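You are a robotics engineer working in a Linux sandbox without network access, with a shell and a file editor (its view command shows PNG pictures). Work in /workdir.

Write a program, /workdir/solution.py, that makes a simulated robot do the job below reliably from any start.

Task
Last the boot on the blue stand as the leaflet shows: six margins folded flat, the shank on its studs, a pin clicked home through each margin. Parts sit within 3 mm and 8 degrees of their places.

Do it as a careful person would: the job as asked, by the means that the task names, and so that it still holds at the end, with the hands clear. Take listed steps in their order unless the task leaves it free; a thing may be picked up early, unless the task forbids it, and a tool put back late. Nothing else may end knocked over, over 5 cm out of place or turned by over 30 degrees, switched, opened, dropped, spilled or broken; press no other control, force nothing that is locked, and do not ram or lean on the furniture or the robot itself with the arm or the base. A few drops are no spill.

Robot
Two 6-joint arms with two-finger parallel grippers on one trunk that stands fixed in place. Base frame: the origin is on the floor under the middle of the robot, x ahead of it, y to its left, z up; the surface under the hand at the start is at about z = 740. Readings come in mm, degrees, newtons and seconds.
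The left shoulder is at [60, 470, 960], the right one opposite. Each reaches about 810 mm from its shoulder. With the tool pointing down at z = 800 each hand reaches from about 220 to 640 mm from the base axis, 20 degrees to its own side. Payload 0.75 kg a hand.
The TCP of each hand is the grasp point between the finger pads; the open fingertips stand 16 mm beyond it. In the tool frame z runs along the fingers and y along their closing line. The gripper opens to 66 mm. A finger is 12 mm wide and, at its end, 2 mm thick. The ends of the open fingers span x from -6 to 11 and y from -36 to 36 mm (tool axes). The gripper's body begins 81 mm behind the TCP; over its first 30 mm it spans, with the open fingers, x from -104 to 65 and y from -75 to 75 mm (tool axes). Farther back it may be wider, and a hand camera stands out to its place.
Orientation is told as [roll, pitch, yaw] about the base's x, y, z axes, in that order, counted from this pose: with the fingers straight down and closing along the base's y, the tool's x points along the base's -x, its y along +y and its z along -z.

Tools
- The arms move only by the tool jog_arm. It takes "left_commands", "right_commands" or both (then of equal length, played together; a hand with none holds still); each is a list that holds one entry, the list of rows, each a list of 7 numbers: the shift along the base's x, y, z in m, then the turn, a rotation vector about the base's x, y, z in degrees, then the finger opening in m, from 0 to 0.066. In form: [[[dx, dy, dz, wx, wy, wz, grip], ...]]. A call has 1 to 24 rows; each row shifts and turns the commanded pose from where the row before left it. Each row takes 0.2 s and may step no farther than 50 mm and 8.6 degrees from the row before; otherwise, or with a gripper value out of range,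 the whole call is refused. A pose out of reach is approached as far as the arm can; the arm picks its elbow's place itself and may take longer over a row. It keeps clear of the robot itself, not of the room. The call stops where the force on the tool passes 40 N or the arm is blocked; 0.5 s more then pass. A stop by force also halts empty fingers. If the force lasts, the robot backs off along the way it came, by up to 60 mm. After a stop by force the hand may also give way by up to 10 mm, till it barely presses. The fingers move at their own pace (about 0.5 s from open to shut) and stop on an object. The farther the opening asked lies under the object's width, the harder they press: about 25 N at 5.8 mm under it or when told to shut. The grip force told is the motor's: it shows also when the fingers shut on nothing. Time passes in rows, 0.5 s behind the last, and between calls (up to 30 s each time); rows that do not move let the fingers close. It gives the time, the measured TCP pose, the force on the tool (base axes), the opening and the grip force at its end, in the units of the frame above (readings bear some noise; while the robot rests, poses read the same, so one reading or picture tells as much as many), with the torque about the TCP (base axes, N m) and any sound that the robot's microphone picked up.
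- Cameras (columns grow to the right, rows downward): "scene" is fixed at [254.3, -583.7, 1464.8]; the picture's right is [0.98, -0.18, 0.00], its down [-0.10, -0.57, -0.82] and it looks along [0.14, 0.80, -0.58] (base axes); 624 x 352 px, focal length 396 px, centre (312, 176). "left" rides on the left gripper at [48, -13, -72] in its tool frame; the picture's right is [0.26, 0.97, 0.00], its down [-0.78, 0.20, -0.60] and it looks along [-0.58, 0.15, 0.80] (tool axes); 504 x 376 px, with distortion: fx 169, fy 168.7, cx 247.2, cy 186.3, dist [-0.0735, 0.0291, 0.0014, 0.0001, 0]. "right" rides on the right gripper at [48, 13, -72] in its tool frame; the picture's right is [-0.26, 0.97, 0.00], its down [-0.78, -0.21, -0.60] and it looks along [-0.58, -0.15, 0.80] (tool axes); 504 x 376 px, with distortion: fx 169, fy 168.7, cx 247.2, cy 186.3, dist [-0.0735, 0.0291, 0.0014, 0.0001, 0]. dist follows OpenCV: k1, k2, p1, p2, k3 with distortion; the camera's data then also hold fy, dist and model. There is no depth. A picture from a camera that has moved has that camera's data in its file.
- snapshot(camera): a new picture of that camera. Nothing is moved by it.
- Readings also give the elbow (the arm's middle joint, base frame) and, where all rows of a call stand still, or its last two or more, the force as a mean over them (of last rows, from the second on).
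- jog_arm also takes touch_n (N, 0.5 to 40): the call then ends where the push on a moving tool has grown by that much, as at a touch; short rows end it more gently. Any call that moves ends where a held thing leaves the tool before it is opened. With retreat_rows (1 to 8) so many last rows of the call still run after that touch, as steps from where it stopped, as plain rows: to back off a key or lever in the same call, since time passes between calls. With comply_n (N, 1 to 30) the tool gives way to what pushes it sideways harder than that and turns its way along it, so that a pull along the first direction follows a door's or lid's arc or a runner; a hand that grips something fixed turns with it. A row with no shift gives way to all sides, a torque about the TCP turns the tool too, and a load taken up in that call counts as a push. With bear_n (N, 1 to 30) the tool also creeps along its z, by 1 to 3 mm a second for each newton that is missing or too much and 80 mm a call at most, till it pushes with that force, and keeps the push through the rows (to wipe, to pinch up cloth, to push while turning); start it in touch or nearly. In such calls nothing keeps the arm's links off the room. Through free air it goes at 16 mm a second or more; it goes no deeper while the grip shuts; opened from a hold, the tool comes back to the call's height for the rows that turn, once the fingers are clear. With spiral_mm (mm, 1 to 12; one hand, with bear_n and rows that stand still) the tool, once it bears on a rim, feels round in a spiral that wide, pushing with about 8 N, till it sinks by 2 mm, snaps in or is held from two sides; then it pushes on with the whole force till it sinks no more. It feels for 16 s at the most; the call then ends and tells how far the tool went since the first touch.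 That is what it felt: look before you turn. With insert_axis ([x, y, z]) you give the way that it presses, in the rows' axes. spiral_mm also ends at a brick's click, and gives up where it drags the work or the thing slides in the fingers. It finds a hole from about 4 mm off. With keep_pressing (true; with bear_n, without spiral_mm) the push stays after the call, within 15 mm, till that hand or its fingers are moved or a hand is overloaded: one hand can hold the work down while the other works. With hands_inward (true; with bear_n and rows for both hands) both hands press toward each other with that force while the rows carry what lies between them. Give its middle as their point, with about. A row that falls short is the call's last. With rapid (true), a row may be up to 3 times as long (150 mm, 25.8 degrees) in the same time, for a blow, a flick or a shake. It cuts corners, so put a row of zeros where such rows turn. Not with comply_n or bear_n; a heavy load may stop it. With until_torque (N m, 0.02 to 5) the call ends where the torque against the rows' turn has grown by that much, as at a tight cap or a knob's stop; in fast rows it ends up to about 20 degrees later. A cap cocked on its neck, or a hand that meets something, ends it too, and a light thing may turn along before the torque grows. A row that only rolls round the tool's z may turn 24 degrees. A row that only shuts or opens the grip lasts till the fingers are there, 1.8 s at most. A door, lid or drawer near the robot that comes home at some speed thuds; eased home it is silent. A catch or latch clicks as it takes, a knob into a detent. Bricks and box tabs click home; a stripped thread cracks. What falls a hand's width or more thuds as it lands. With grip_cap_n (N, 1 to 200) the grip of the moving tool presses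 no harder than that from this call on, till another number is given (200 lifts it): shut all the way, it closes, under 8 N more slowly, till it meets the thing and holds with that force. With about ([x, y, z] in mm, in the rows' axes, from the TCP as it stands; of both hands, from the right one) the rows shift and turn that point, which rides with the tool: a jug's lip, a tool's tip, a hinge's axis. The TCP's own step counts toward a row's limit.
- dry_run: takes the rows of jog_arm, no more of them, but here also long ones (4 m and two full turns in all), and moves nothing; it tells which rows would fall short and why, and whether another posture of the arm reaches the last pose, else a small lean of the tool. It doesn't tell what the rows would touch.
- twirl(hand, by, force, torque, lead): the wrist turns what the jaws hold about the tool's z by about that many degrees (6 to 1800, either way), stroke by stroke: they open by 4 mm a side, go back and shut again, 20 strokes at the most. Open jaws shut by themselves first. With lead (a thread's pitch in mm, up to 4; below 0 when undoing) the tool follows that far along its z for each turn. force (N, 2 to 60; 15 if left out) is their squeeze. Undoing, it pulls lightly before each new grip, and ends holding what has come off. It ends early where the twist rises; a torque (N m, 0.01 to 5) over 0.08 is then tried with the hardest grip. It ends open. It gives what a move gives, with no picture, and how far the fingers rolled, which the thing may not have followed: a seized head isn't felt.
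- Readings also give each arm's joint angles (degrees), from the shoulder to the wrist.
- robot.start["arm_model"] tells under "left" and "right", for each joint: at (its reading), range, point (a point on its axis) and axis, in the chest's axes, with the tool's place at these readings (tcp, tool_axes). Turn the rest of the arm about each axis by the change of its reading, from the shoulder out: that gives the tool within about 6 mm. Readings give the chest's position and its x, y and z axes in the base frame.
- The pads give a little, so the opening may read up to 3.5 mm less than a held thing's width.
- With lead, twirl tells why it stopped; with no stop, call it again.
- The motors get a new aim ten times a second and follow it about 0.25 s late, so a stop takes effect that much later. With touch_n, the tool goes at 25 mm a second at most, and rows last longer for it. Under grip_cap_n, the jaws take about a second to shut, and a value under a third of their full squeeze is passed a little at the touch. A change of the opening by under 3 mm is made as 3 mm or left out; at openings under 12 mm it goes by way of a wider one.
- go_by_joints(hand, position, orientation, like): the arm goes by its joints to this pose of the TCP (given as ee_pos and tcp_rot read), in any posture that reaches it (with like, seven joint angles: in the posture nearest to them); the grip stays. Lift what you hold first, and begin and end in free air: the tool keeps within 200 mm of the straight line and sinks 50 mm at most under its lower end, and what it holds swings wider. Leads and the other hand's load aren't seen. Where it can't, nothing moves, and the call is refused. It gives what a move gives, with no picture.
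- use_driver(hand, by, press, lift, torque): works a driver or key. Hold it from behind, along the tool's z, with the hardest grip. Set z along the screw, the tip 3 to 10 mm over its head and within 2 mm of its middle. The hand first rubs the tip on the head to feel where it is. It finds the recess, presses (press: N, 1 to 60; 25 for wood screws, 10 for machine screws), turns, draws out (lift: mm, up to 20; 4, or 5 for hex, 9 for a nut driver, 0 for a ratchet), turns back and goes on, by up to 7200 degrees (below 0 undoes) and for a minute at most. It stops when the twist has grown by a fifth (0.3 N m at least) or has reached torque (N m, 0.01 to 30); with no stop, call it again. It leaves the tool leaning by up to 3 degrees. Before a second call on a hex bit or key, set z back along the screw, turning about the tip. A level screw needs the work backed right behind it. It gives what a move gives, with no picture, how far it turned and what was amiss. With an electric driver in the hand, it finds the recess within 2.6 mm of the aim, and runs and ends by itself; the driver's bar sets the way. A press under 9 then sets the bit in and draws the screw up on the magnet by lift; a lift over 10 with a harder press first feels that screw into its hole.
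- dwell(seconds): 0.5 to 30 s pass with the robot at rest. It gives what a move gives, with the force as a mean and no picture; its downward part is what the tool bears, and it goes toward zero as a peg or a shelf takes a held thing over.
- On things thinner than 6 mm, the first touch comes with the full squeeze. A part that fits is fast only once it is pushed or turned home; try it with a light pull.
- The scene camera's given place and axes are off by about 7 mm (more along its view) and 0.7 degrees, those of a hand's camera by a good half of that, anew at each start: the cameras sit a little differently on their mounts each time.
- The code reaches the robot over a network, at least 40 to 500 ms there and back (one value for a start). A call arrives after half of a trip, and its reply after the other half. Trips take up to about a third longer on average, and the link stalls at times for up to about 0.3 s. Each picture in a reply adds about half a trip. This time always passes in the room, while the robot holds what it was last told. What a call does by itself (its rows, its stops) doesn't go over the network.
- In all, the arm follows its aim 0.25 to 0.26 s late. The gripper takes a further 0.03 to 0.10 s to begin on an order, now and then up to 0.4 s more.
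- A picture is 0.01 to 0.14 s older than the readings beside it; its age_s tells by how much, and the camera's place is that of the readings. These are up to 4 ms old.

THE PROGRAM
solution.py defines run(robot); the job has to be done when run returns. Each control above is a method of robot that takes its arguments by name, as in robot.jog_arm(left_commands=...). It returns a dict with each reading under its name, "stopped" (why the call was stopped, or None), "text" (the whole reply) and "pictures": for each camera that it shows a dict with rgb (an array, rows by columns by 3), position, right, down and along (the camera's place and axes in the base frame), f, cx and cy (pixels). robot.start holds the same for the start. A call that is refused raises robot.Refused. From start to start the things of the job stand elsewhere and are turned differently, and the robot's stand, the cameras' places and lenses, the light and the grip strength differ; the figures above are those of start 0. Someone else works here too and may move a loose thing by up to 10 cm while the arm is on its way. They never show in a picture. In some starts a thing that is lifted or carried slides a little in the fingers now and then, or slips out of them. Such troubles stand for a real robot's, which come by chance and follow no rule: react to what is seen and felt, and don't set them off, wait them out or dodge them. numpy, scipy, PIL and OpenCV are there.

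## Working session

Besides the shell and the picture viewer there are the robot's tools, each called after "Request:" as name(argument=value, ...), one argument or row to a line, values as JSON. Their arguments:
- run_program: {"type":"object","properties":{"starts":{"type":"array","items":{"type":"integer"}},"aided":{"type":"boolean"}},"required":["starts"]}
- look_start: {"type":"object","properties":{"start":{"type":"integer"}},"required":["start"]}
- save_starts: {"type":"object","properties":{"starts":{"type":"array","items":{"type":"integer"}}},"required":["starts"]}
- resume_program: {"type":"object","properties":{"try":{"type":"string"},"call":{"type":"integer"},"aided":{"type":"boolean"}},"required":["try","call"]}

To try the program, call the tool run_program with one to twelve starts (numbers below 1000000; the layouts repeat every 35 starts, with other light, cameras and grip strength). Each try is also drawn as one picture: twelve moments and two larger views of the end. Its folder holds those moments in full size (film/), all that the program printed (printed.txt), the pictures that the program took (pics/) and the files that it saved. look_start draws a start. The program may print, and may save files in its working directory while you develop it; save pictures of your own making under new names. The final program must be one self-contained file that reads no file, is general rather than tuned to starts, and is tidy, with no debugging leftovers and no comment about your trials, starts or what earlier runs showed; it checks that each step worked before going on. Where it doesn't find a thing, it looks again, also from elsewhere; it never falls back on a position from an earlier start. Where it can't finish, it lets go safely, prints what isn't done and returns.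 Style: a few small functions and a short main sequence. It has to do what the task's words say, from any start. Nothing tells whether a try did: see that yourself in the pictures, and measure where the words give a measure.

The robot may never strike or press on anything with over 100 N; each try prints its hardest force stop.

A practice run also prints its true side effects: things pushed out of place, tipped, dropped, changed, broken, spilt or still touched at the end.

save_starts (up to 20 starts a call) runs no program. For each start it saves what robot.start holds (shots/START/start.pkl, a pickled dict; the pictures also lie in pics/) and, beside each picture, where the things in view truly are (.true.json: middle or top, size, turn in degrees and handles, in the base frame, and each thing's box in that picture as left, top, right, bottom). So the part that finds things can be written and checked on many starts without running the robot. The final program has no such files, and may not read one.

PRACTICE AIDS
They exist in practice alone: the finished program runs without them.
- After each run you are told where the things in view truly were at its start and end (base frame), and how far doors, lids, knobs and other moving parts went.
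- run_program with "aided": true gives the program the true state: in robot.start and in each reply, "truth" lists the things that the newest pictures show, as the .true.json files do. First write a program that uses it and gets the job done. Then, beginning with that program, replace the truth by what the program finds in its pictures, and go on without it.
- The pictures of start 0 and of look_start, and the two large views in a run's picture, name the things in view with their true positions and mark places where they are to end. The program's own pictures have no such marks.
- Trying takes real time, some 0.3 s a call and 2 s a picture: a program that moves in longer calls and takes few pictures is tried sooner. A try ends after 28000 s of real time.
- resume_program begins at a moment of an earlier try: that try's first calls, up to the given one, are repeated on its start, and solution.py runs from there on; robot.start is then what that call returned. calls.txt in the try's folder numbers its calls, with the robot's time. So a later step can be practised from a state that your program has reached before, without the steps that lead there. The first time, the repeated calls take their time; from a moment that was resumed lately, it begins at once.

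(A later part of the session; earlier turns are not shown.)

```bash
cd /workdir && ./mk.sh && cp src/lib.py solution.py && python -c "import solution; print('ok')" && wc solution.py && awk '{ if (length($0)>120) c++ } END {print c+0, "long lines"}' solution.py && cat mk.sh && grep -n "print(" solution.py
```

```text
ok
 1671 10619 78277 solution.py
29 long lines
#!/bin/sh
cd /workdir && cat src/p[0-9]*.py > src/lib.py && cat src/lib.py src/dbg.py "$@" > solution.py && python -c "import ast;ast.parse(open('solution.py').read())"
1609:            print('the pin in hole %d has clicked, but the last look does not show it' % (hole + 1))
1641:            print('%s, attempt %d: %s' % (step.__name__, attempt, trouble))
1667:        print('Stopped: %s. Not done: %s.' % (trouble, ', '.join(left_to_do(room)) or 'the last check'))
1671:        print('The hands are not parked, as %s.' % trouble)
```

```bash
cd /workdir && cat src/p7_job.py
```

```text
# ---------------------------------------------------------------- the steps of the job

# Where each margin is folded: on its hinge and beside its eyelet, in which a fingertip would catch.
HINGES = np.array([[-39.4, -43, 2], [-34.6, 10, 2], [-31.8, 43, 2], [38.6, -43, 2], [35, 10, 2], [32.4, 43, 2]])


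def shut_fingers_over(room, places):
    """Bring the left hand's shut fingers over the first of these places. Gives tool axes that suit them all."""
    arm, distance = room.left, room.obstacles(but=places[-1])
    _, axes = cheapest(((sum(strain(arm, placed(TIP, at + 28 * UP, attitude(heading, tilt)), distance, 0) for at in places)
                         + ((tilt - 12) / 12) ** 2 + (heading / 60) ** 2, attitude(heading, tilt))
                        for heading, tilt in product(range(-90, 46, 15), range(5, 36, 10))),
                       'the left hand does not reach the sole')
    over = placed(TIP, places[0] + 28 * UP, axes)
    if arm.opening == 0 and norm(arm.tool.at - over.at) < 130 and norm(rotvec(arm.tool.axes @ axes.T)) < 20:
        arm.glide(over, step=15)
    else:
        travel(arm, room, over)
        arm.grip(0)
    arm.settle(over, within=1.5)
    return axes


def fold(room, k):
    """Sweep a margin over with the shut fingers and press it down. True if it then lies low."""
    arm, inward = room.left, np.array([-np.sign(HINGES[k, 0]), 0, 0])
    outside, over, down = (room.boot(HINGES[k] + ahead * inward + height * UP)
                           for ahead, height in ((-15, 10), (6, 10), (12, 5)))
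    axes = shut_fingers_over(room, [outside, down])
    tip = corner(arm.tool)
    arm.glide(placed(TIP, outside, axes), step=4)
    arm.glide(placed(TIP, over, axes), step=4, touching=True)
    arm.glide(placed(tip, down, axes), step=4, touching=True)
    arm.touch(tip)
    arm.press(-14 * UP, tip)
    height = arm.tool(tip)[2] - SOLE
    arm.rise(36)
    return height < 5


def covered(room, view, k):
    """Whether a margin covers the white insole to both sides of its hole."""
    grey = view.colours(room.boot(np.array([[DOTS[k] + [0, y, 2] for y in (-12, -8, 8, 12)],
                                            [[x, y, 0] for x in (-8, 8) for y in (-88, -80)]]))).mean(2)
    return np.median(grey[0]) < 0.6 * np.median(grey[1])


def fold_side(room, margins):
    for _ in range(3):
        low = [fold(room, k) for k in margins]
        view = look(room.left, room, room.boot([0, -10, 0]), 150, held_like(-80, 10), 15)
        margins = [k for k, flat in zip(margins, low) if not (flat and covered(room, view, k))]
        if not margins:
            return
    raise Trouble('a margin will not lie flat')


def seek(room, clear, sinks):
    """Carry the held part to its berth and set it down from this height, at the likeliest spot left, till it sinks."""
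    arm = room.left
    _, berth = easiest_berth(room, arm.kind, arm.held)
    home, drift = berth(arm.held.at), np.zeros(3)
    spots = level_grid(ORIGIN, (10, 5), 0.5).reshape(-1, 3)
    odds = (1 + norm(spots / [3.5, 2, 1]) ** 2) ** -2.5
    spots = spots @ rz(bearing(berth.axes[:, 1]) - 90).T
    travel(arm, room, berth.moved((clear + 20) * UP))
    for count in range(20):
        if count % 4 == 0:
            look_at_hold(arm)
        point = arm.held(arm.kind.ends[1] * (arm.kind is PIN))
        hole = placed(arm.held.at, home, berth.axes)(point)
        spot = spots[((norm(spots[:, None] - spots) < 1.6) @ odds).argmax()]
        over = placed(point, hole + spot - drift + (clear + 2) * UP, berth.axes)
        arm.glide(over.moved(UP), step=4)
        arm.settle(over, point, 0.7)
        if norm(arm.tool(point) - over(point)) > 5:
            raise Trouble('the %s is held up over its place' % arm.kind.name)
        arm.glide(placed(point, over(point) - 5 * UP, arm.tool.axes), step=2, touching=True)
        if sinks(arm, point, hole[2]):
            return
        landed = (arm.tool(point) - hole) * [1, 1, 0]
        odds, drift = odds * (1 - 0.9 * np.exp(-(norm(spots - landed) / 1.8) ** 4)), drift + (landed - spot).clip(-2, 2) / 2
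        arm.rise(7)
        check_hold(arm)
    raise Trouble('the %s does not go in' % arm.kind.name)


def shank_sinks(arm, point, seat):
    return arm.touch(point, 5.) - seat < 3.3


def push_straight(arm, point, axis, force):
    """Push down with a point of the tool, and steer it back to an upright axis: a pin that cocks in its hole jams."""
    aside = (axis - arm.tool(point)) * [1, 1, 0]
    arm.press(force * (aside / 28 - UP), point, aside=aside)


def click_in(arm, point, axis, least, floor=-np.inf):
    """Push a pin harder and harder and rock it round its axis. True once it has clicked or, since a click may go
    unheard, once it stands straight under a full push with the point of the tool below `floor`."""
    pushes = [(force, ORIGIN) for force in range(least, 25, 3)]
    pushes += [(force, 2 * rz(way + 15 * force)[:, 0]) for force in (24, 27) for way in (0, 180, 90, 270)]
    for force, aside in pushes:
        push_straight(arm, point, axis + aside, force)
        if arm.clicked:
            arm.press(-min(force, 21) * UP, point)
            return True
        at = arm.tool(point)
        if arm.stopped or norm(at - axis) > 10:
            break
        if force >= 24 and norm((at - axis)[:2]) < 3 and floor - 4 < at[2] < floor:
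            return True
    return False


def pin_sinks(arm, point, home):
    """Push harder while the pin's point is deeper than it could be beside the hole. A slide in the grip is allowed for."""
    start = arm.tool(point)
    for force, deep in ((6, 9.8), (9, 9.8), (12, 6.3)):
        arm.press(-force * UP, point)
        if arm.clicked:
            break
        if force == 12:
            arm.relax()
            look_at_hold(arm)
        at = arm.tool(arm.held(PIN.ends[1]))
        if at[2] - home > deep or norm((at - start)[:2]) > 4.5:
            return False
    if click_in(arm, point, arm.tool(point), 15):
        return True
    arm.relax()
    look_at_hold(arm)
    return arm.tool(arm.held(PIN.ends[1]))[2] - home < 6.3


def finger_on(room, at):
    """Rest the lower corner of the shut fingers on something whose top is at this place. Gives that corner."""
    arm = room.left
    axes = shut_fingers_over(room, [at])
    tip = corner(arm.tool)
    arm.glide(placed(tip, at + 6 * UP, axes))
    arm.settle(placed(tip, at + 6 * UP, axes), tip)
    arm.touch(tip)
    return tip


def press_on(room, at, force):
    room.left.press(-force * UP, finger_on(room, at))
    room.left.rise()


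def stud_shows(view, at):
    """Whether the brass of a stud stands out from the steel round this place."""
    patches = (view.colours(level_grid(at, half, 0.5)) for half in ((1.5, 1.5), (5, 7)))
    stud, ground = ((patch[..., :2].mean(2) - patch[..., 2]) / (patch.mean(2) + 30) for patch in patches)
    return stud.max() - np.median(ground) > 0.1


def set_shank(room):
    fetch(room, SHANK, locate_shank(room, room.shank))
    seek(room, 7, shank_sinks)
    let_go(room.left, 7)
    press_on(room, room.boot(SEAT + 3 * UP), 10)
    views = list(boot_views(room))
    seat = Pose(room.boot(SEAT), room.boot.axes @ rz(-90))
    score, seen = best_shank(views, seat, (8, 8), 0.5, range(8), range(-6, 7, 2))
    studded = all(any(stud_shows(view, room.boot(stud + 2 * UP)) for view in views) for stud in DOTS[7:])
    if score < 1 or norm(seen.at - seat.at) > 4 or not studded:
        raise Trouble('the shank is not on its studs')
    room.seated = True


def next_pin(room):
    """The pose of the pin to go for. One left on the sole comes first; those on the block, which may shift, come last."""
    def rank(pin):
        return pin[2] < SOLE, sum(norm(pin - tried) < 15 for tried in room.tried), pin[2] > TRAY - 1, pin[0]
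    if not room.pins:
        raise Trouble('no more pins are to be seen')
    at = min(room.pins, key=rank)
    room.tried.append(at)
    return locate_pin(room, at)


def stands_over(pin, home):
    return upright(pin) and norm((pin.at - home)[:2]) < 5 and abs(pin.at[2] - home[2]) < 9


def push_in(room, pin):
    """Fetch a pin and push it into the next hole."""
    fetch(room, PIN, pin)
    room.left.clicked = False
    seek(room, 11.5, pin_sinks)
    let_go(room.left)


def press_home(room, home):
    """Press on a pin that stands in its hole, till it is home."""
    arm, top = room.left, home + 12 * UP
    room.pins.append(home + 3 * UP)
    if not stands_over(locate_pin(room, room.pins[-1]), home):
        raise Trouble('the pin does not stand in its hole')
    done = click_in(arm, finger_on(room, top), top, 6, floor=home[2] + 10.6)
    arm.rise()
    if not done:
        raise Trouble('the pin has not clicked')


def set_pin(room):
    hole, pin = next_hole(room), next_pin(room)
    home = room.boot(DOTS[hole] + HOME * UP)
    if not stands_over(pin, home):
        push_in(room, pin)
    if not room.left.clicked:
        press_home(room, home)
    room.pins = [pin for pin in room.pins if norm(pin - home) > 14]
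    room.pinned.append(hole)
    room.left.clicked = False


def inspect(room):
    """Look at the finished work, and press again on a pin that stands high."""
    seen = triangulate(list(boot_views(room)))
    for hole in room.pinned:
        home = room.boot(DOTS[hole] + HOME * UP)
        pin = min(seen, key=lambda at: norm(at - home), default=ORIGIN)
        if norm(pin - home) > 12:
            print('the pin in hole %d has clicked, but the last look does not show it' % (hole + 1))
        elif pin[2] - home[2] > 2.5:
            press_on(room, home + 12 * UP, 18)


def prepare(room):
    survey(room, calibrate(room))


def free_hands(room):
    """Lay down whatever is held and take the hands away."""
    for arm in room.arms:
        arm.relax()
        if joints_for(arm.shoulder, arm.tool.moved(HOVER)) is not None:
            arm.glide(arm.tool.moved(HOVER))
    for arm in room.arms:
        if arm.held:
            lay_down(arm, room)
        park(arm, room)


def persist(step, room, *details, attempts=8):
    """Do a step; when it goes wrong, free the hands, look round and begin it again."""
    for attempt in range(1, attempts + 1):
        try:
            if attempt > 1:
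                room.rounds += 1
                free_hands(room)
                if room.shank:
                    look_round(room)
            return step(room, *details)
        except Trouble as trouble:
            print('%s, attempt %d: %s' % (step.__name__, attempt, trouble))
            if attempt == attempts:
                raise


def left_to_do(room):
    steps_left = {'folding the margins': not room.folded, 'the shank': not room.seated,
                  '%d of the pins' % (6 - len(room.pinned)): len(room.pinned) < 6, 'putting the block back': room.block_home}
    return [step for step, left in steps_left.items() if left]


def run(robot):
    room = Room(robot)
    try:
        persist(prepare, room, attempts=3)
        persist(fold_side, room, [0, 1, 2])
        persist(fold_side, room, [3, 4, 5])
        room.folded = True
        persist(gather, room, attempts=13)
        persist(set_shank, room)
        for _ in range(6):
            persist(set_pin, room)
        inspect(room)
        if room.block_home:
            persist(return_block, room, attempts=2)
    except Exception as trouble:
        print('Stopped: %s. Not done: %s.' % (trouble, ', '.join(left_to_do(room)) or 'the last check'))
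    try:
        persist(free_hands, room, attempts=3)
    except (Trouble, robot.Refused) as trouble:
        print('The hands are not parked, as %s.' % trouble)
```

Request:
run_program(
  starts=[1039,1040,1041,1042,1043,1044,1045,1046,1047,1048,1049,1050],
)

```text
start 1039: the program ran to its end; ended at 1158 s after 654 calls; force stops 0; side effects: none; picture: runs/045_start1039/film.png
truly, at the start (base frame, mm): steel shank middle [493.0, -70.0, 762.0], turned -90.0 degrees; red lasting pin middle [579.0, -30.0, 746.0], turned -88.0 degrees; red lasting pin middle [376.0, 90.0, 746.0], turned 14.0 degrees; red lasting pin middle [525.0, -78.0, 751.0], turned -30.0 degrees; red lasting pin middle [555.0, -149.0, 746.0], turned -50.0 degrees; red lasting pin middle [421.0, -202.0, 746.0], turned -106.0 degrees; red lasting pin middle [328.0, -112.0, 746.0], turned 100.0 degrees; near ball margin middle [424.0, 121.0, 926.0], turned to 77.9 degrees (shut 0.0, open 80.0); near waist margin middle [430.0, 174.0, 926.0], turned to 75.9 degrees (shut 0.0, open 80.0); near heel margin middle [434.0, 227.0, 926.0], turned to 77.1 degrees (shut 0.0, open 80.0); far ball margin middle [500.0, 121.0, 926.0], turned to 76.6 degrees (shut 0.0, open 80.0); far waist margin middle [496.0, 174.0, 926.0], turned to 74.1 degrees (shut 0.0, open 80.0); far heel margin middle [492.0, 227.0, 926.0], turned to 74.5 degrees (shut 0.0, open 80.0); pin block middle [448.0, -70.0, 750.0], turned -90.0 degrees; orange heel lift middle [460.0, -320.0, 744.0], turned -88.0 degrees
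truly, at the end (base frame, mm): steel shank middle [463.0, 194.0, 919.0], turned -90.0 degrees; red lasting pin middle [490.0, 121.0, 923.0], turned 88.0 degrees; red lasting pin middle [483.0, 227.0, 923.0], turned 51.0 degrees; red lasting pin middle [439.0, 174.0, 923.0], turned 101.0 degrees; red lasting pin middle [443.0, 227.0, 923.0], turned 16.0 degrees; red lasting pin middle [434.0, 122.0, 923.0], turned 100.0 degrees; red lasting pin middle [487.0, 175.0, 923.0], turned -171.0 degrees; near heel margin middle [441.0, 227.0, 917.0], turned to -0.0 degrees (shut 0.0, open 80.0); far heel margin middle [485.0, 227.0, 917.0], turned to -0.0 degrees (shut 0.0, open 80.0); near waist margin middle [437.0, 173.0, 917.0], turned to -0.0 degrees (shut 0.0, open 80.0); brown heel lift middle [369.0, -410.0, 744.0], turned -100.0 degrees; press bar middle [338.0, -595.0, 746.0], turned -90.0 degrees; far waist margin middle [489.0, 173.0, 917.0], turned to -0.0 degrees (shut 0.0, open 80.0); near ball margin middle [432.0, 121.0, 917.0], turned to -0.0 degrees (shut 0.0, open 80.0); orange heel lift middle [460.0, -320.0, 744.0], turned -88.0 degrees; far ball margin middle [493.0, 121.0, 917.0], turned to -0.0 degrees (shut 0.0, open 80.0)
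truly, parts that move: near ball margin turns from 0 (shut) to 80 (open) degrees: 77.9 at the start, -0 to 77.9 on the way, -0 at the end; near waist margin turns from 0 (shut) to 80 (open) degrees: 75.9 at the start, -0 to 75.9 on the way, -0 at the end; near heel margin turns from 0 (shut) to 80 (open) degrees: 77.1 at the start, -0 to 77.1 on the way, -0 at the end; far ball margin turns from 0 (shut) to 80 (open) degrees: 76.6 at the start, -0 to 76.6 on the way, -0 at the end; far waist margin turns from 0 (shut) to 80 (open) degrees: 74.1 at the start, -0 to 74.1 on the way, -0 at the end; far heel margin turns from 0 (shut) to 80 (open) degrees: 74.5 at the start, -0 to 74.5 on the way, -0 at the end
set_pin, attempt 1: a pin is not plain to see

start 1040: the program ran to its end; ended at 1441 s after 805 calls; force stops 0; side effects: none; picture: runs/045_start1040/film.png
truly, at the start (base frame, mm): steel shank middle [443.0, -20.0, 762.0], turned -90.0 degrees; red lasting pin middle [399.0, 37.0, 747.0], turned 15.0 degrees; red lasting pin middle [363.0, -136.0, 746.0], turned -159.0 degrees; red lasting pin middle [268.0, -78.0, 746.0], turned -54.0 degrees; red lasting pin middle [487.0, -135.0, 746.0], turned 120.0 degrees; red lasting pin middle [298.0, 111.0, 746.0], turned 109.0 degrees; red lasting pin middle [270.0, 195.0, 746.0], turned 91.0 degrees; near ball margin middle [374.0, 171.0, 926.0], turned to 77.9 degrees (shut 0.0, open 80.0); near waist margin middle [380.0, 224.0, 926.0], turned to 75.9 degrees (shut 0.0, open 80.0); near heel margin middle [384.0, 277.0, 926.0], turned to 77.1 degrees (shut 0.0, open 80.0); far ball margin middle [450.0, 171.0, 926.0], turned to 76.6 degrees (shut 0.0, open 80.0); far waist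 margin middle [446.0, 224.0, 926.0], turned to 74.1 degrees (shut 0.0, open 80.0); far heel margin middle [442.0, 277.0, 926.0], turned to 74.5 degrees (shut 0.0, open 80.0); pin block middle [398.0, -20.0, 750.0], turned -90.0 degrees; orange heel lift middle [410.0, -270.0, 744.0], turned -88.0 degrees; brown heel lift middle [319.0, -360.0, 744.0], turned -100.0 degrees
truly, at the end (base frame, mm): steel shank middle [408.0, 239.0, 920.0], turned -90.0 degrees; red lasting pin middle [393.0, 276.0, 923.0], turned 75.0 degrees; red lasting pin middle [384.0, 171.0, 923.0], turned 82.0 degrees; red lasting pin middle [440.0, 171.0, 923.0], turned 82.0 degrees; red lasting pin middle [389.0, 224.0, 923.0], turned 70.0 degrees; red lasting pin middle [433.0, 277.0, 923.0], turned 98.0 degrees; red lasting pin middle [437.0, 225.0, 923.0], turned 99.0 degrees; near heel margin middle [391.0, 277.0, 917.0], turned to -0.0 degrees (shut 0.0, open 80.0); far heel margin middle [435.0, 277.0, 917.0], turned to -0.0 degrees (shut 0.0, open 80.0); near waist margin middle [387.0, 223.0, 917.0], turned to -0.0 degrees (shut 0.0, open 80.0); far waist margin middle [439.0, 223.0, 917.0], turned to -0.0 degrees (shut 0.0, open 80.0); near ball margin middle [382.0, 171.0, 917.0], turned to -0.0 degrees (shut 0.0, open 80.0); press bar middle [288.0, -545.0, 746.0], turned -90.0 degrees; far ball margin middle [443.0, 171.0, 917.0], turned to -0.0 degrees (shut 0.0, open 80.0); brown heel lift middle [319.0, -360.0, 744.0], turned -100.0 degrees; brass wing nut middle [528.0, -485.0, 750.0], turned -110.0 degrees
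truly, parts that move: near ball margin turns from 0 (shut) to 80 (open) degrees: 77.9 at the start, -0 to 77.9 on the way, -0 at the end; near waist margin turns from 0 (shut) to 80 (open) degrees: 75.9 at the start, -0 to 75.9 on the way, -0 at the end; near heel margin turns from 0 (shut) to 80 (open) degrees: 77.1 at the start, -0 to 77.1 on the way, -0 at the end; far ball margin turns from 0 (shut) to 80 (open) degrees: 76.6 at the start, -0 to 76.6 on the way, -0 at the end; far waist margin turns from 0 (shut) to 80 (open) degrees: 74.1 at the start, -0 to 74.1 on the way, -0 at the end; far heel margin turns from 0 (shut) to 80 (open) degrees: 74.5 at the start, -0 to 74.5 on the way, -0 at the end
set_shank, attempt 1: the shank is not on its studs
set_pin, attempt 1: the pin has slipped

start 1041: the program ran to its end; ended at 940 s after 545 calls; force stops 0; side effects: none; picture: runs/045_start1041/film.png
truly, at the start (base frame, mm): red lasting pin middle [286.0, 135.0, 746.0], turned 28.0 degrees; red lasting pin middle [343.0, 233.0, 746.0], turned -5.0 degrees; red lasting pin middle [347.0, 90.0, 746.0], turned 37.0 degrees; red lasting pin middle [495.0, -51.0, 746.0], turned -59.0 degrees; red lasting pin middle [561.0, -64.0, 746.0], turned -78.0 degrees; red lasting pin middle [412.0, 3.0, 746.0], turned -34.0 degrees; near ball margin middle [424.0, 271.0, 926.0], turned to 77.9 degrees (shut 0.0, open 80.0); near waist margin middle [430.0, 324.0, 926.0], turned to 75.9 degrees (shut 0.0, open 80.0); near heel margin middle [434.0, 377.0, 926.0], turned to 77.1 degrees (shut 0.0, open 80.0); far ball margin middle [500.0, 271.0, 926.0], turned to 76.6 degrees (shut 0.0, open 80.0); far waist margin middle [496.0, 324.0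, 926.0], turned to 74.1 degrees (shut 0.0, open 80.0); far heel margin middle [492.0, 377.0, 926.0], turned to 74.5 degrees (shut 0.0, open 80.0); orange heel lift middle [460.0, -170.0, 744.0], turned -88.0 degrees; brown heel lift middle [369.0, -260.0, 744.0], turned -100.0 degrees; pin block middle [467.0, 95.0, 750.0], turned -93.0 degrees; black top piece middle [548.0, -170.0, 744.0], turned -98.0 degrees
truly, at the end (base frame, mm): steel shank middle [463.0, 344.0, 919.0], turned 90.0 degrees; red lasting pin middle [490.0, 271.0, 923.0], turned 104.0 degrees; red lasting pin middle [487.0, 324.0, 923.0], turned 105.0 degrees; red lasting pin middle [483.0, 377.0, 923.0], turned 87.0 degrees; red lasting pin middle [439.0, 324.0, 923.0], turned 90.0 degrees; red lasting pin middle [443.0, 377.0, 923.0], turned 84.0 degrees; red lasting pin middle [434.0, 271.0, 923.0], turned 83.0 degrees; near heel margin middle [441.0, 377.0, 917.0], turned to -0.0 degrees (shut 0.0, open 80.0); near waist margin middle [437.0, 323.0, 917.0], turned to -0.0 degrees (shut 0.0, open 80.0); far heel margin middle [485.0, 377.0, 917.0], turned to -0.0 degrees (shut 0.0, open 80.0); near ball margin middle [432.0, 271.0, 917.0], turned to -0.0 degrees (shut 0.0, open 80.0); far waist margin middle [489.0, 323.0, 917.0], turned to -0.0 degrees (shut 0.0, open 80.0); far ball margin middle [493.0, 271.0, 917.0], turned to -0.0 degrees (shut 0.0, open 80.0); press bar middle [338.0, -445.0, 746.0], turned -90.0 degrees; orange heel lift middle [370.0, -630.0, 744.0], turned -83.0 degrees; brown heel lift middle [369.0, -260.0, 744.0], turned -100.0 degrees
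truly, parts that move: near ball margin turns from 0 (shut) to 80 (open) degrees: 77.9 at the start, -0 to 77.9 on the way, -0 at the end; near waist margin turns from 0 (shut) to 80 (open) degrees: 75.9 at the start, -0 to 75.9 on the way, -0 at the end; near heel margin turns from 0 (shut) to 80 (open) degrees: 77.1 at the start, -0 to 77.1 on the way, -0 at the end; far ball margin turns from 0 (shut) to 80 (open) degrees: 76.6 at the start, -0 to 76.6 on the way, -0 at the end; far waist margin turns from 0 (shut) to 80 (open) degrees: 74.1 at the start, -0 to 74.1 on the way, -0 at the end; far heel margin turns from 0 (shut) to 80 (open) degrees: 74.5 at the start, -0 to 74.5 on the way, -0 at the end
set_pin, attempt 1: a pin is not plain to see

start 1042: the program ran to its end; ended at 1041 s after 611 calls; force stops 0; side effects: none; picture: runs/045_start1042/film.png
truly, at the start (base frame, mm): steel shank middle [479.0, -68.0, 762.0], turned -86.0 degrees; red lasting pin middle [359.0, 42.0, 746.0], turned -134.0 degrees; red lasting pin middle [581.0, -87.0, 746.0], turned 163.0 degrees; red lasting pin middle [495.0, -179.0, 746.0], turned 18.0 degrees; red lasting pin middle [443.0, -95.0, 752.0], turned 1.0 degrees; red lasting pin middle [383.0, 147.0, 746.0], turned -63.0 degrees; red lasting pin middle [318.0, 0.0, 746.0], turned 138.0 degrees; near ball margin middle [424.0, 121.0, 926.0], turned to 77.9 degrees (shut 0.0, open 80.0); near waist margin middle [430.0, 174.0, 926.0], turned to 75.9 degrees (shut 0.0, open 80.0); near heel margin middle [434.0, 227.0, 926.0], turned to 77.1 degrees (shut 0.0, open 80.0); far ball margin middle [500.0, 121.0, 926.0], turned to 76.6 degrees (shut 0.0, open 80.0); far waist margin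 middle [496.0, 174.0, 926.0], turned to 74.1 degrees (shut 0.0, open 80.0); far heel margin middle [492.0, 227.0, 926.0], turned to 74.5 degrees (shut 0.0, open 80.0); pin block middle [434.0, -71.0, 750.0], turned -86.0 degrees; orange heel lift middle [460.0, -320.0, 744.0], turned -88.0 degrees; brown heel lift middle [369.0, -410.0, 744.0], turned -100.0 degrees
truly, at the end (base frame, mm): steel shank middle [463.0, 193.0, 919.0], turned 90.0 degrees; red lasting pin middle [486.0, 174.0, 923.0], turned 79.0 degrees; red lasting pin middle [439.0, 174.0, 923.0], turned 79.0 degrees; red lasting pin middle [434.0, 121.0, 923.0], turned 102.0 degrees; red lasting pin middle [443.0, 226.0, 923.0], turned 11.0 degrees; red lasting pin middle [483.0, 227.0, 923.0], turned 95.0 degrees; red lasting pin middle [490.0, 122.0, 923.0], turned 98.0 degrees; near heel margin middle [441.0, 227.0, 917.0], turned to -0.0 degrees (shut 0.0, open 80.0); far heel margin middle [485.0, 227.0, 917.0], turned to -0.0 degrees (shut 0.0, open 80.0); near waist margin middle [437.0, 173.0, 917.0], turned to -0.0 degrees (shut 0.0, open 80.0); brown heel lift middle [369.0, -410.0, 744.0], turned -100.0 degrees; press bar middle [338.0, -595.0, 746.0], turned -90.0 degrees; far waist margin middle [489.0, 173.0, 917.0], turned to -0.0 degrees (shut 0.0, open 80.0); near ball margin middle [432.0, 121.0, 917.0], turned to -0.0 degrees (shut 0.0, open 80.0); orange heel lift middle [460.0, -320.0, 744.0], turned -88.0 degrees; far ball margin middle [493.0, 121.0, 917.0], turned to -0.0 degrees (shut 0.0, open 80.0)
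truly, parts that move: near ball margin turns from 0 (shut) to 80 (open) degrees: 77.9 at the start, -0 to 77.9 on the way, -0 at the end; near waist margin turns from 0 (shut) to 80 (open) degrees: 75.9 at the start, -0 to 75.9 on the way, -0 at the end; near heel margin turns from 0 (shut) to 80 (open) degrees: 77.1 at the start, -0 to 77.1 on the way, -0 at the end; far ball margin turns from 0 (shut) to 80 (open) degrees: 76.6 at the start, -0 to 76.6 on the way, -0 at the end; far waist margin turns from 0 (shut) to 80 (open) degrees: 74.1 at the start, -0 to 74.1 on the way, -0 at the end; far heel margin turns from 0 (shut) to 80 (open) degrees: 74.5 at the start, -0 to 74.5 on the way, -0 at the end

start 1043: the program ran to its end; ended at 1893 s after 885 calls; force stops 0; side effects: none; picture: runs/045_start1043/film.png
truly, at the start (base frame, mm): steel shank middle [493.0, -20.0, 762.0], turned -90.0 degrees; red lasting pin middle [641.0, 188.0, 746.0], turned 139.0 degrees; red lasting pin middle [579.0, -53.0, 746.0], turned 180.0 degrees; red lasting pin middle [293.0, -52.0, 746.0], turned -97.0 degrees; red lasting pin middle [555.0, 67.0, 746.0], turned -35.0 degrees; red lasting pin middle [458.0, 11.0, 752.0], turned -27.0 degrees; red lasting pin middle [309.0, 31.0, 746.0], turned 5.0 degrees; near ball margin middle [424.0, 171.0, 926.0], turned to 77.9 degrees (shut 0.0, open 80.0); near waist margin middle [430.0, 224.0, 926.0], turned to 75.9 degrees (shut 0.0, open 80.0); near heel margin middle [434.0, 277.0, 926.0], turned to 77.1 degrees (shut 0.0, open 80.0); far ball margin middle [500.0, 171.0, 926.0], turned to 76.6 degrees (shut 0.0, open 80.0); far waist margin middle [496.0, 224.0, 926.0], turned to 74.1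 degrees (shut 0.0, open 80.0); far heel margin middle [492.0, 277.0, 926.0], turned to 74.5 degrees (shut 0.0, open 80.0); pin block middle [448.0, -20.0, 750.0], turned -90.0 degrees; orange heel lift middle [460.0, -270.0, 744.0], turned -88.0 degrees; brown heel lift middle [369.0, -360.0, 744.0], turned -100.0 degrees
truly, at the end (base frame, mm): steel shank middle [463.0, 244.0, 919.0], turned 90.0 degrees; red lasting pin middle [434.0, 171.0, 923.0], turned 77.0 degrees; red lasting pin middle [439.0, 224.0, 923.0], turned 78.0 degrees; red lasting pin middle [490.0, 171.0, 923.0], turned 92.0 degrees; red lasting pin middle [483.0, 277.0, 923.0], turned 75.0 degrees; red lasting pin middle [443.0, 276.0, 923.0], turned -14.0 degrees; red lasting pin middle [487.0, 224.0, 923.0], turned 102.0 degrees; near heel margin middle [441.0, 277.0, 917.0], turned to -0.0 degrees (shut 0.0, open 80.0); far heel margin middle [485.0, 277.0, 917.0], turned to -0.0 degrees (shut 0.0, open 80.0); near waist margin middle [437.0, 223.0, 917.0], turned to -0.0 degrees (shut 0.0, open 80.0); orange flannel middle [404.0, 609.0, 759.0], its own corners [[319.0, 605.0, 741.0], [412.0, 541.0, 742.0], [508.0, 608.0, 742.0], [342.0, 697.0, 745.0]], 30% lying open; far waist margin middle [489.0, 223.0, 917.0], turned to -0.0 degrees (shut 0.0, open 80.0); press bar middle [338.0, -545.0, 746.0], turned -90.0 degrees; near ball margin middle [432.0, 171.0, 917.0], turned to -0.0 degrees (shut 0.0, open 80.0); brown heel lift middle [369.0, -360.0, 744.0], turned -100.0 degrees; far ball margin middle [493.0, 171.0, 917.0], turned to -0.0 degrees (shut 0.0, open 80.0)
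truly, parts that move: near ball margin turns from 0 (shut) to 80 (open) degrees: 77.9 at the start, -0 to 77.9 on the way, -0 at the end; near waist margin turns from 0 (shut) to 80 (open) degrees: 75.9 at the start, -0 to 75.9 on the way, -0 at the end; near heel margin turns from 0 (shut) to 80 (open) degrees: 77.1 at the start, -0 to 77.1 on the way, -0 at the end; far ball margin turns from 0 (shut) to 80 (open) degrees: 76.6 at the start, -0 to 76.6 on the way, -0 at the end; far waist margin turns from 0 (shut) to 80 (open) degrees: 74.1 at the start, -0 to 74.1 on the way, -0 at the end; far heel margin turns from 0 (shut) to 80 (open) degrees: 74.5 at the start, -0 to 74.5 on the way, -0 at the end
set_shank, attempt 1: the shank is not plain to see
set_pin, attempt 1: the left hand gets no good grip on the pin

start 1044: the program ran to its end; ended at 1235 s after 685 calls; force stops 1, the hardest at 59 N; side effects: none; picture: runs/045_start1044/film.png
truly, at the start (base frame, mm): steel shank middle [443.0, 80.0, 762.0], turned -90.0 degrees; red lasting pin middle [423.0, 4.0, 746.0], turned 140.0 degrees; red lasting pin middle [281.0, 90.0, 746.0], turned 82.0 degrees; red lasting pin middle [535.0, -8.0, 746.0], turned 118.0 degrees; near heel margin middle [384.0, 377.0, 926.0], turned to 77.1 degrees (shut 0.0, open 80.0); far heel margin middle [442.0, 377.0, 926.0], turned to 74.5 degrees (shut 0.0, open 80.0); near waist margin middle [380.0, 324.0, 926.0], turned to 75.9 degrees (shut 0.0, open 80.0); far waist margin middle [446.0, 324.0, 926.0], turned to 74.1 degrees (shut 0.0, open 80.0); near ball margin middle [374.0, 271.0, 926.0], turned to 77.9 degrees (shut 0.0, open 80.0); far ball margin middle [450.0, 271.0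, 926.0], turned to 76.6 degrees (shut 0.0, open 80.0); press bar middle [288.0, -445.0, 746.0], turned -90.0 degrees; brass wing nut middle [528.0, -385.0, 750.0], turned -110.0 degrees; orange heel lift middle [320.0, -630.0, 744.0], turned -83.0 degrees; black top piece middle [498.0, -630.0, 744.0], turned -91.0 degrees; heel leaflet middle [692.0, -445.0, 873.0], turned -90.0 degrees; brown heel lift middle [319.0, -260.0, 744.0], turned -100.0 degrees
truly, at the end (base frame, mm): steel shank middle [414.0, 344.0, 919.0], turned 90.0 degrees; red lasting pin middle [433.0, 377.0, 923.0], turned 102.0 degrees; red lasting pin middle [389.0, 324.0, 923.0], turned -102.0 degrees; red lasting pin middle [384.0, 271.0, 923.0], turned 79.0 degrees; red lasting pin middle [393.0, 377.0, 923.0], turned 34.0 degrees; red lasting pin middle [437.0, 324.0, 923.0], turned 114.0 degrees; red lasting pin middle [440.0, 271.0, 923.0], turned 98.0 degrees; near heel margin middle [391.0, 377.0, 917.0], turned to -0.0 degrees (shut 0.0, open 80.0); far heel margin middle [435.0, 377.0, 917.0], turned to -0.0 degrees (shut 0.0, open 80.0); near waist margin middle [387.0, 323.0, 917.0], turned to -0.0 degrees (shut 0.0, open 80.0); far waist margin middle [439.0, 323.0, 917.0], turned to -0.0 degrees (shut 0.0, open 80.0); near ball margin middle [382.0, 271.0, 917.0], turned to -0.0 degrees (shut 0.0, open 80.0); far ball margin middle [443.0, 271.0, 917.0], turned to -0.0 degrees (shut 0.0, open 80.0); press bar middle [288.0, -445.0, 746.0], turned -90.0 degrees; orange heel lift middle [320.0, -630.0, 744.0], turned -83.0 degrees; orange flannel middle [354.0, 710.0, 759.0], its own corners [[268.0, 705.0, 741.0], [362.0, 641.0, 742.0], [458.0, 708.0, 742.0], [291.0, 797.0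, 745.0]], 30% lying open
truly, parts that move: near heel margin turns from 0 (shut) to 80 (open) degrees: 77.1 at the start, -0 to 77.1 on the way, -0 at the end; far heel margin turns from 0 (shut) to 80 (open) degrees: 74.5 at the start, -0 to 74.5 on the way, -0 at the end; near waist margin turns from 0 (shut) to 80 (open) degrees: 75.9 at the start, -0 to 75.9 on the way, -0 at the end; far waist margin turns from 0 (shut) to 80 (open) degrees: 74.1 at the start, -0 to 74.1 on the way, -0 at the end; near ball margin turns from 0 (shut) to 80 (open) degrees: 77.9 at the start, -0 to 77.9 on the way, -0 at the end; far ball margin turns from 0 (shut) to 80 (open) degrees: 76.6 at the start, -0 to 76.6 on the way, -0 at the end
set_pin, attempt 1: a pin is not plain to see
set_pin, attempt 1: the pin has slipped

start 1045: the program ran to its end; ended at 1260 s after 608 calls; force stops 0; side effects: none; picture: runs/045_start1045/film.png
truly, at the start (base frame, mm): steel shank middle [493.0, -70.0, 762.0], turned -90.0 degrees; red lasting pin middle [543.0, -98.0, 746.0], turned -132.0 degrees; red lasting pin middle [447.0, -198.0, 746.0], turned 66.0 degrees; red lasting pin middle [338.0, 31.0, 746.0], turned -106.0 degrees; red lasting pin middle [405.0, 49.0, 746.0], turned 173.0 degrees; red lasting pin middle [334.0, -195.0, 746.0], turned -138.0 degrees; red lasting pin middle [301.0, -46.0, 746.0], turned -18.0 degrees; near ball margin middle [424.0, 121.0, 926.0], turned to 77.9 degrees (shut 0.0, open 80.0); near waist margin middle [430.0, 174.0, 926.0], turned to 75.9 degrees (shut 0.0, open 80.0); near heel margin middle [434.0, 227.0, 926.0], turned to 77.1 degrees (shut 0.0, open 80.0); far ball margin middle [500.0, 121.0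, 926.0], turned to 76.6 degrees (shut 0.0, open 80.0); far waist margin middle [496.0, 174.0, 926.0], turned to 74.1 degrees (shut 0.0, open 80.0); far heel margin middle [492.0, 227.0, 926.0], turned to 74.5 degrees (shut 0.0, open 80.0); pin block middle [448.0, -70.0, 750.0], turned -90.0 degrees
truly, at the end (base frame, mm): steel shank middle [463.0, 194.0, 919.0], turned -90.0 degrees; red lasting pin middle [443.0, 227.0, 923.0], turned 32.0 degrees; red lasting pin middle [439.0, 174.0, 923.0], turned 107.0 degrees; red lasting pin middle [483.0, 226.0, 923.0], turned 97.0 degrees; red lasting pin middle [434.0, 122.0, 923.0], turned 145.0 degrees; red lasting pin middle [487.0, 174.0, 923.0], turned 77.0 degrees; red lasting pin middle [490.0, 121.0, 923.0], turned 115.0 degrees; near heel margin middle [441.0, 227.0, 917.0], turned to -0.0 degrees (shut 0.0, open 80.0); far heel margin middle [485.0, 227.0, 917.0], turned to -0.0 degrees (shut 0.0, open 80.0); brown heel lift middle [369.0, -410.0, 744.0], turned -100.0 degrees; near waist margin middle [437.0, 173.0, 917.0], turned to -0.0 degrees (shut 0.0, open 80.0); press bar middle [338.0, -595.0, 746.0], turned -90.0 degrees; far waist margin middle [489.0, 173.0, 917.0], turned to -0.0 degrees (shut 0.0, open 80.0); near ball margin middle [432.0, 121.0, 917.0], turned to -0.0 degrees (shut 0.0, open 80.0); orange heel lift middle [460.0, -320.0, 744.0], turned -88.0 degrees; far ball margin middle [493.0, 121.0, 917.0], turned to -0.0 degrees (shut 0.0, open 80.0)
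truly, parts that move: near ball margin turns from 0 (shut) to 80 (open) degrees: 77.9 at the start, -0 to 77.9 on the way, -0 at the end; near waist margin turns from 0 (shut) to 80 (open) degrees: 75.9 at the start, -0 to 75.9 on the way, -0 at the end; near heel margin turns from 0 (shut) to 80 (open) degrees: 77.1 at the start, -0 to 77.1 on the way, -0 at the end; far ball margin turns from 0 (shut) to 80 (open) degrees: 76.6 at the start, -0 to 76.6 on the way, -0 at the end; far waist margin turns from 0 (shut) to 80 (open) degrees: 74.1 at the start, -0 to 74.1 on the way, -0 at the end; far heel margin turns from 0 (shut) to 80 (open) degrees: 74.5 at the start, -0 to 74.5 on the way, -0 at the end

start 1046: the program ran to its end; ended at 1021 s after 552 calls; force stops 0; side effects: none; picture: runs/045_start1046/film.png
truly, at the start (base frame, mm): steel shank middle [445.0, -36.0, 762.0], turned -92.0 degrees; red lasting pin middle [303.0, -21.0, 746.0], turned -30.0 degrees; red lasting pin middle [330.0, 52.0, 746.0], turned 154.0 degrees; red lasting pin middle [516.0, -65.0, 746.0], turned 114.0 degrees; red lasting pin middle [516.0, 1.0, 746.0], turned 55.0 degrees; red lasting pin middle [285.0, 101.0, 746.0], turned 113.0 degrees; near ball margin middle [374.0, 171.0, 926.0], turned to 77.9 degrees (shut 0.0, open 80.0); near waist margin middle [380.0, 224.0, 926.0], turned to 75.9 degrees (shut 0.0, open 80.0); near heel margin middle [384.0, 277.0, 926.0], turned to 77.1 degrees (shut 0.0, open 80.0); far ball margin middle [450.0, 171.0, 926.0], turned to 76.6 degrees (shut 0.0, open 80.0); far waist margin middle [446.0, 224.0, 926.0], turned to 74.1 degrees (shut 0.0, open 80.0); far heel margin middle [442.0, 277.0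, 926.0], turned to 74.5 degrees (shut 0.0, open 80.0); pin block middle [400.0, -35.0, 750.0], turned -92.0 degrees; orange heel lift middle [410.0, -270.0, 744.0], turned -88.0 degrees; brown heel lift middle [319.0, -360.0, 744.0], turned -100.0 degrees; black top piece middle [498.0, -270.0, 744.0], turned -98.0 degrees
truly, at the end (base frame, mm): steel shank middle [414.0, 243.0, 919.0], turned 90.0 degrees; red lasting pin middle [433.0, 277.0, 923.0], turned 100.0 degrees; red lasting pin middle [437.0, 224.0, 923.0], turned 105.0 degrees; red lasting pin middle [384.0, 171.0, 923.0], turned 97.0 degrees; red lasting pin middle [393.0, 277.0, 923.0], turned 84.0 degrees; red lasting pin middle [389.0, 224.0, 923.0], turned 77.0 degrees; red lasting pin middle [440.0, 171.0, 923.0], turned 98.0 degrees; near heel margin middle [391.0, 277.0, 917.0], turned to -0.0 degrees (shut 0.0, open 80.0); far heel margin middle [435.0, 277.0, 917.0], turned to -0.0 degrees (shut 0.0, open 80.0); near waist margin middle [387.0, 223.0, 917.0], turned to -0.0 degrees (shut 0.0, open 80.0); far waist margin middle [439.0, 223.0, 917.0], turned to -0.0 degrees (shut 0.0, open 80.0); near ball margin middle [382.0, 171.0, 917.0], turned to -0.0 degrees (shut 0.0, open 80.0); press bar middle [288.0, -545.0, 746.0], turned -90.0 degrees; brown heel lift middle [319.0, -360.0, 744.0], turned -100.0 degrees; far ball margin middle [443.0, 171.0, 917.0], turned to -0.0 degrees (shut 0.0, open 80.0); orange heel lift middle [410.0, -270.0, 744.0], turned -88.0 degrees
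truly, parts that move: near ball margin turns from 0 (shut) to 80 (open) degrees: 77.9 at the start, -0 to 77.9 on the way, -0 at the end; near waist margin turns from 0 (shut) to 80 (open) degrees: 75.9 at the start, -0 to 75.9 on the way, -0 at the end; near heel margin turns from 0 (shut) to 80 (open) degrees: 77.1 at the start, -0 to 77.1 on the way, -0 at the end; far ball margin turns from 0 (shut) to 80 (open) degrees: 76.6 at the start, -0 to 76.6 on the way, -0 at the end; far waist margin turns from 0 (shut) to 80 (open) degrees: 74.1 at the start, -0 to 74.1 on the way, -0 at the end; far heel margin turns from 0 (shut) to 80 (open) degrees: 74.5 at the start, -0 to 74.5 on the way, -0 at the end

start 1047: the program ran to its end; ended at 1241 s after 701 calls; force stops 0; side effects: none; picture: runs/045_start1047/film.png
truly, at the start (base frame, mm): steel shank middle [493.0, -70.0, 762.0], turned -90.0 degrees; red lasting pin middle [500.0, -203.0, 746.0], turned -87.0 degrees; red lasting pin middle [384.0, 76.0, 746.0], turned 63.0 degrees; red lasting pin middle [290.0, 50.0, 746.0], turned -156.0 degrees; red lasting pin middle [375.0, 129.0, 746.0], turned 46.0 degrees; red lasting pin middle [565.0, -50.0, 746.0], turned 121.0 degrees; red lasting pin middle [336.0, -186.0, 746.0], turned 16.0 degrees; near ball margin middle [424.0, 121.0, 926.0], turned to 77.9 degrees (shut 0.0, open 80.0); near waist margin middle [430.0, 174.0, 926.0], turned to 75.9 degrees (shut 0.0, open 80.0); near heel margin middle [434.0, 227.0, 926.0], turned to 77.1 degrees (shut 0.0, open 80.0); far ball margin middle [500.0, 121.0, 926.0], turned to 76.6 degrees (shut 0.0, open 80.0); far waist margin middle [496.0, 174.0, 926.0], turned to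 74.1 degrees (shut 0.0, open 80.0); far heel margin middle [492.0, 227.0, 926.0], turned to 74.5 degrees (shut 0.0, open 80.0); pin block middle [448.0, -70.0, 750.0], turned -90.0 degrees
truly, at the end (base frame, mm): steel shank middle [464.0, 193.0, 919.0], turned -90.0 degrees; red lasting pin middle [439.0, 174.0, 923.0], turned 76.0 degrees; red lasting pin middle [434.0, 121.0, 923.0], turned -180.0 degrees; red lasting pin middle [491.0, 121.0, 923.0], turned 174.0 degrees; red lasting pin middle [483.0, 227.0, 923.0], turned 98.0 degrees; red lasting pin middle [443.0, 227.0, 923.0], turned 125.0 degrees; red lasting pin middle [487.0, 174.0, 923.0], turned 58.0 degrees; near heel margin middle [441.0, 227.0, 917.0], turned to -0.0 degrees (shut 0.0, open 80.0); brown heel lift middle [369.0, -410.0, 744.0], turned -100.0 degrees; press bar middle [338.0, -595.0, 746.0], turned -90.0 degrees; far heel margin middle [485.0, 227.0, 917.0], turned to -0.0 degrees (shut 0.0, open 80.0); near waist margin middle [437.0, 173.0, 917.0], turned to -0.0 degrees (shut 0.0, open 80.0); orange heel lift middle [460.0, -320.0, 744.0], turned -88.0 degrees; far waist margin middle [489.0, 173.0, 917.0], turned to -0.0 degrees (shut 0.0, open 80.0); near ball margin middle [432.0, 121.0, 917.0], turned to -0.0 degrees (shut 0.0, open 80.0); cream heel lift middle [550.0, -411.0, 744.0], turned -100.0 degrees
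truly, parts that move: near ball margin turns from 0 (shut) to 80 (open) degrees: 77.9 at the start, -0 to 77.9 on the way, -0 at the end; near waist margin turns from 0 (shut) to 80 (open) degrees: 75.9 at the start, -0 to 75.9 on the way, -0 at the end; near heel margin turns from 0 (shut) to 80 (open) degrees: 77.1 at the start, -0 to 77.1 on the way, -0 at the end; far ball margin turns from 0 (shut) to 80 (open) degrees: 76.6 at the start, -0 to 76.6 on the way, -0 at the end; far waist margin turns from 0 (shut) to 80 (open) degrees: 74.1 at the start, -0 to 74.1 on the way, -0 at the end; far heel margin turns from 0 (shut) to 80 (open) degrees: 74.5 at the start, -0 to 74.5 on the way, -0 at the end
set_shank, attempt 1: the shank has slipped
set_pin, attempt 1: a pin is not plain to see

start 1048: the program ran to its end; ended at 1612 s after 861 calls; force stops 0; side effects: none; picture: runs/045_start1048/film.png
truly, at the start (base frame, mm): steel shank middle [509.0, -44.0, 762.0], turned -92.0 degrees; red lasting pin middle [415.0, -202.0, 746.0], turned 70.0 degrees; red lasting pin middle [314.0, 11.0, 746.0], turned -17.0 degrees; red lasting pin middle [549.0, 54.0, 746.0], turned -109.0 degrees; red lasting pin middle [323.0, -156.0, 746.0], turned -141.0 degrees; red lasting pin middle [485.0, -174.0, 746.0], turned -39.0 degrees; red lasting pin middle [566.0, -137.0, 746.0], turned 68.0 degrees; near ball margin middle [424.0, 121.0, 926.0], turned to 77.9 degrees (shut 0.0, open 80.0); near waist margin middle [430.0, 174.0, 926.0], turned to 75.9 degrees (shut 0.0, open 80.0); near heel margin middle [434.0, 227.0, 926.0], turned to 77.1 degrees (shut 0.0, open 80.0); far ball margin middle [500.0, 121.0, 926.0], turned to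 76.6 degrees (shut 0.0, open 80.0); far waist margin middle [496.0, 174.0, 926.0], turned to 74.1 degrees (shut 0.0, open 80.0); far heel margin middle [492.0, 227.0, 926.0], turned to 74.5 degrees (shut 0.0, open 80.0); pin block middle [464.0, -43.0, 750.0], turned -92.0 degrees; orange heel lift middle [460.0, -320.0, 744.0], turned -88.0 degrees; brown heel lift middle [369.0, -410.0, 744.0], turned -100.0 degrees
truly, at the end (base frame, mm): steel shank middle [463.0, 194.0, 919.0], turned -90.0 degrees; red lasting pin middle [434.0, 121.0, 923.0], turned 80.0 degrees; red lasting pin middle [490.0, 121.0, 923.0], turned 80.0 degrees; red lasting pin middle [483.0, 227.0, 923.0], turned 123.0 degrees; red lasting pin middle [487.0, 174.0, 923.0], turned 126.0 degrees; red lasting pin middle [439.0, 174.0, 923.0], turned 77.0 degrees; red lasting pin middle [443.0, 226.0, 923.0], turned 76.0 degrees; brown heel lift middle [369.0, -410.0, 744.0], turned -100.0 degrees; press bar middle [338.0, -595.0, 746.0], turned -90.0 degrees; near heel margin middle [441.0, 227.0, 917.0], turned to -0.0 degrees (shut 0.0, open 80.0); far heel margin middle [485.0, 227.0, 917.0], turned to -0.0 degrees (shut 0.0, open 80.0); orange flannel middle [404.0, 559.0, 759.0], its own corners [[318.0, 555.0, 741.0], [412.0, 491.0, 742.0], [508.0, 558.0, 742.0], [342.0, 647.0, 745.0]], 30% lying open; near waist margin middle [437.0, 173.0, 917.0], turned to -0.0 degrees (shut 0.0, open 80.0); orange heel lift middle [460.0, -320.0, 744.0], turned -88.0 degrees; far waist margin middle [489.0, 173.0, 917.0], turned to -0.0 degrees (shut 0.0, open 80.0); cream heel lift middle [550.0, -411.0, 744.0], turned -100.0 degrees
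truly, parts that move: near ball margin turns from 0 (shut) to 80 (open) degrees: 77.9 at the start, -0 to 77.9 on the way, -0 at the end; near waist margin turns from 0 (shut) to 80 (open) degrees: 75.9 at the start, -0 to 75.9 on the way, -0 at the end; near heel margin turns from 0 (shut) to 80 (open) degrees: 77.1 at the start, -0 to 77.1 on the way, -0 at the end; far ball margin turns from 0 (shut) to 80 (open) degrees: 76.6 at the start, -0 to 76.6 on the way, -0 at the end; far waist margin turns from 0 (shut) to 80 (open) degrees: 74.1 at the start, -0 to 74.1 on the way, -0 at the end; far heel margin turns from 0 (shut) to 80 (open) degrees: 74.5 at the start, -0 to 74.5 on the way, -0 at the end

start 1049: the program ran to its end; ended at 1360 s after 717 calls; force stops 4, the hardest at 58 N; side effects: none; picture: runs/045_start1049/film.png
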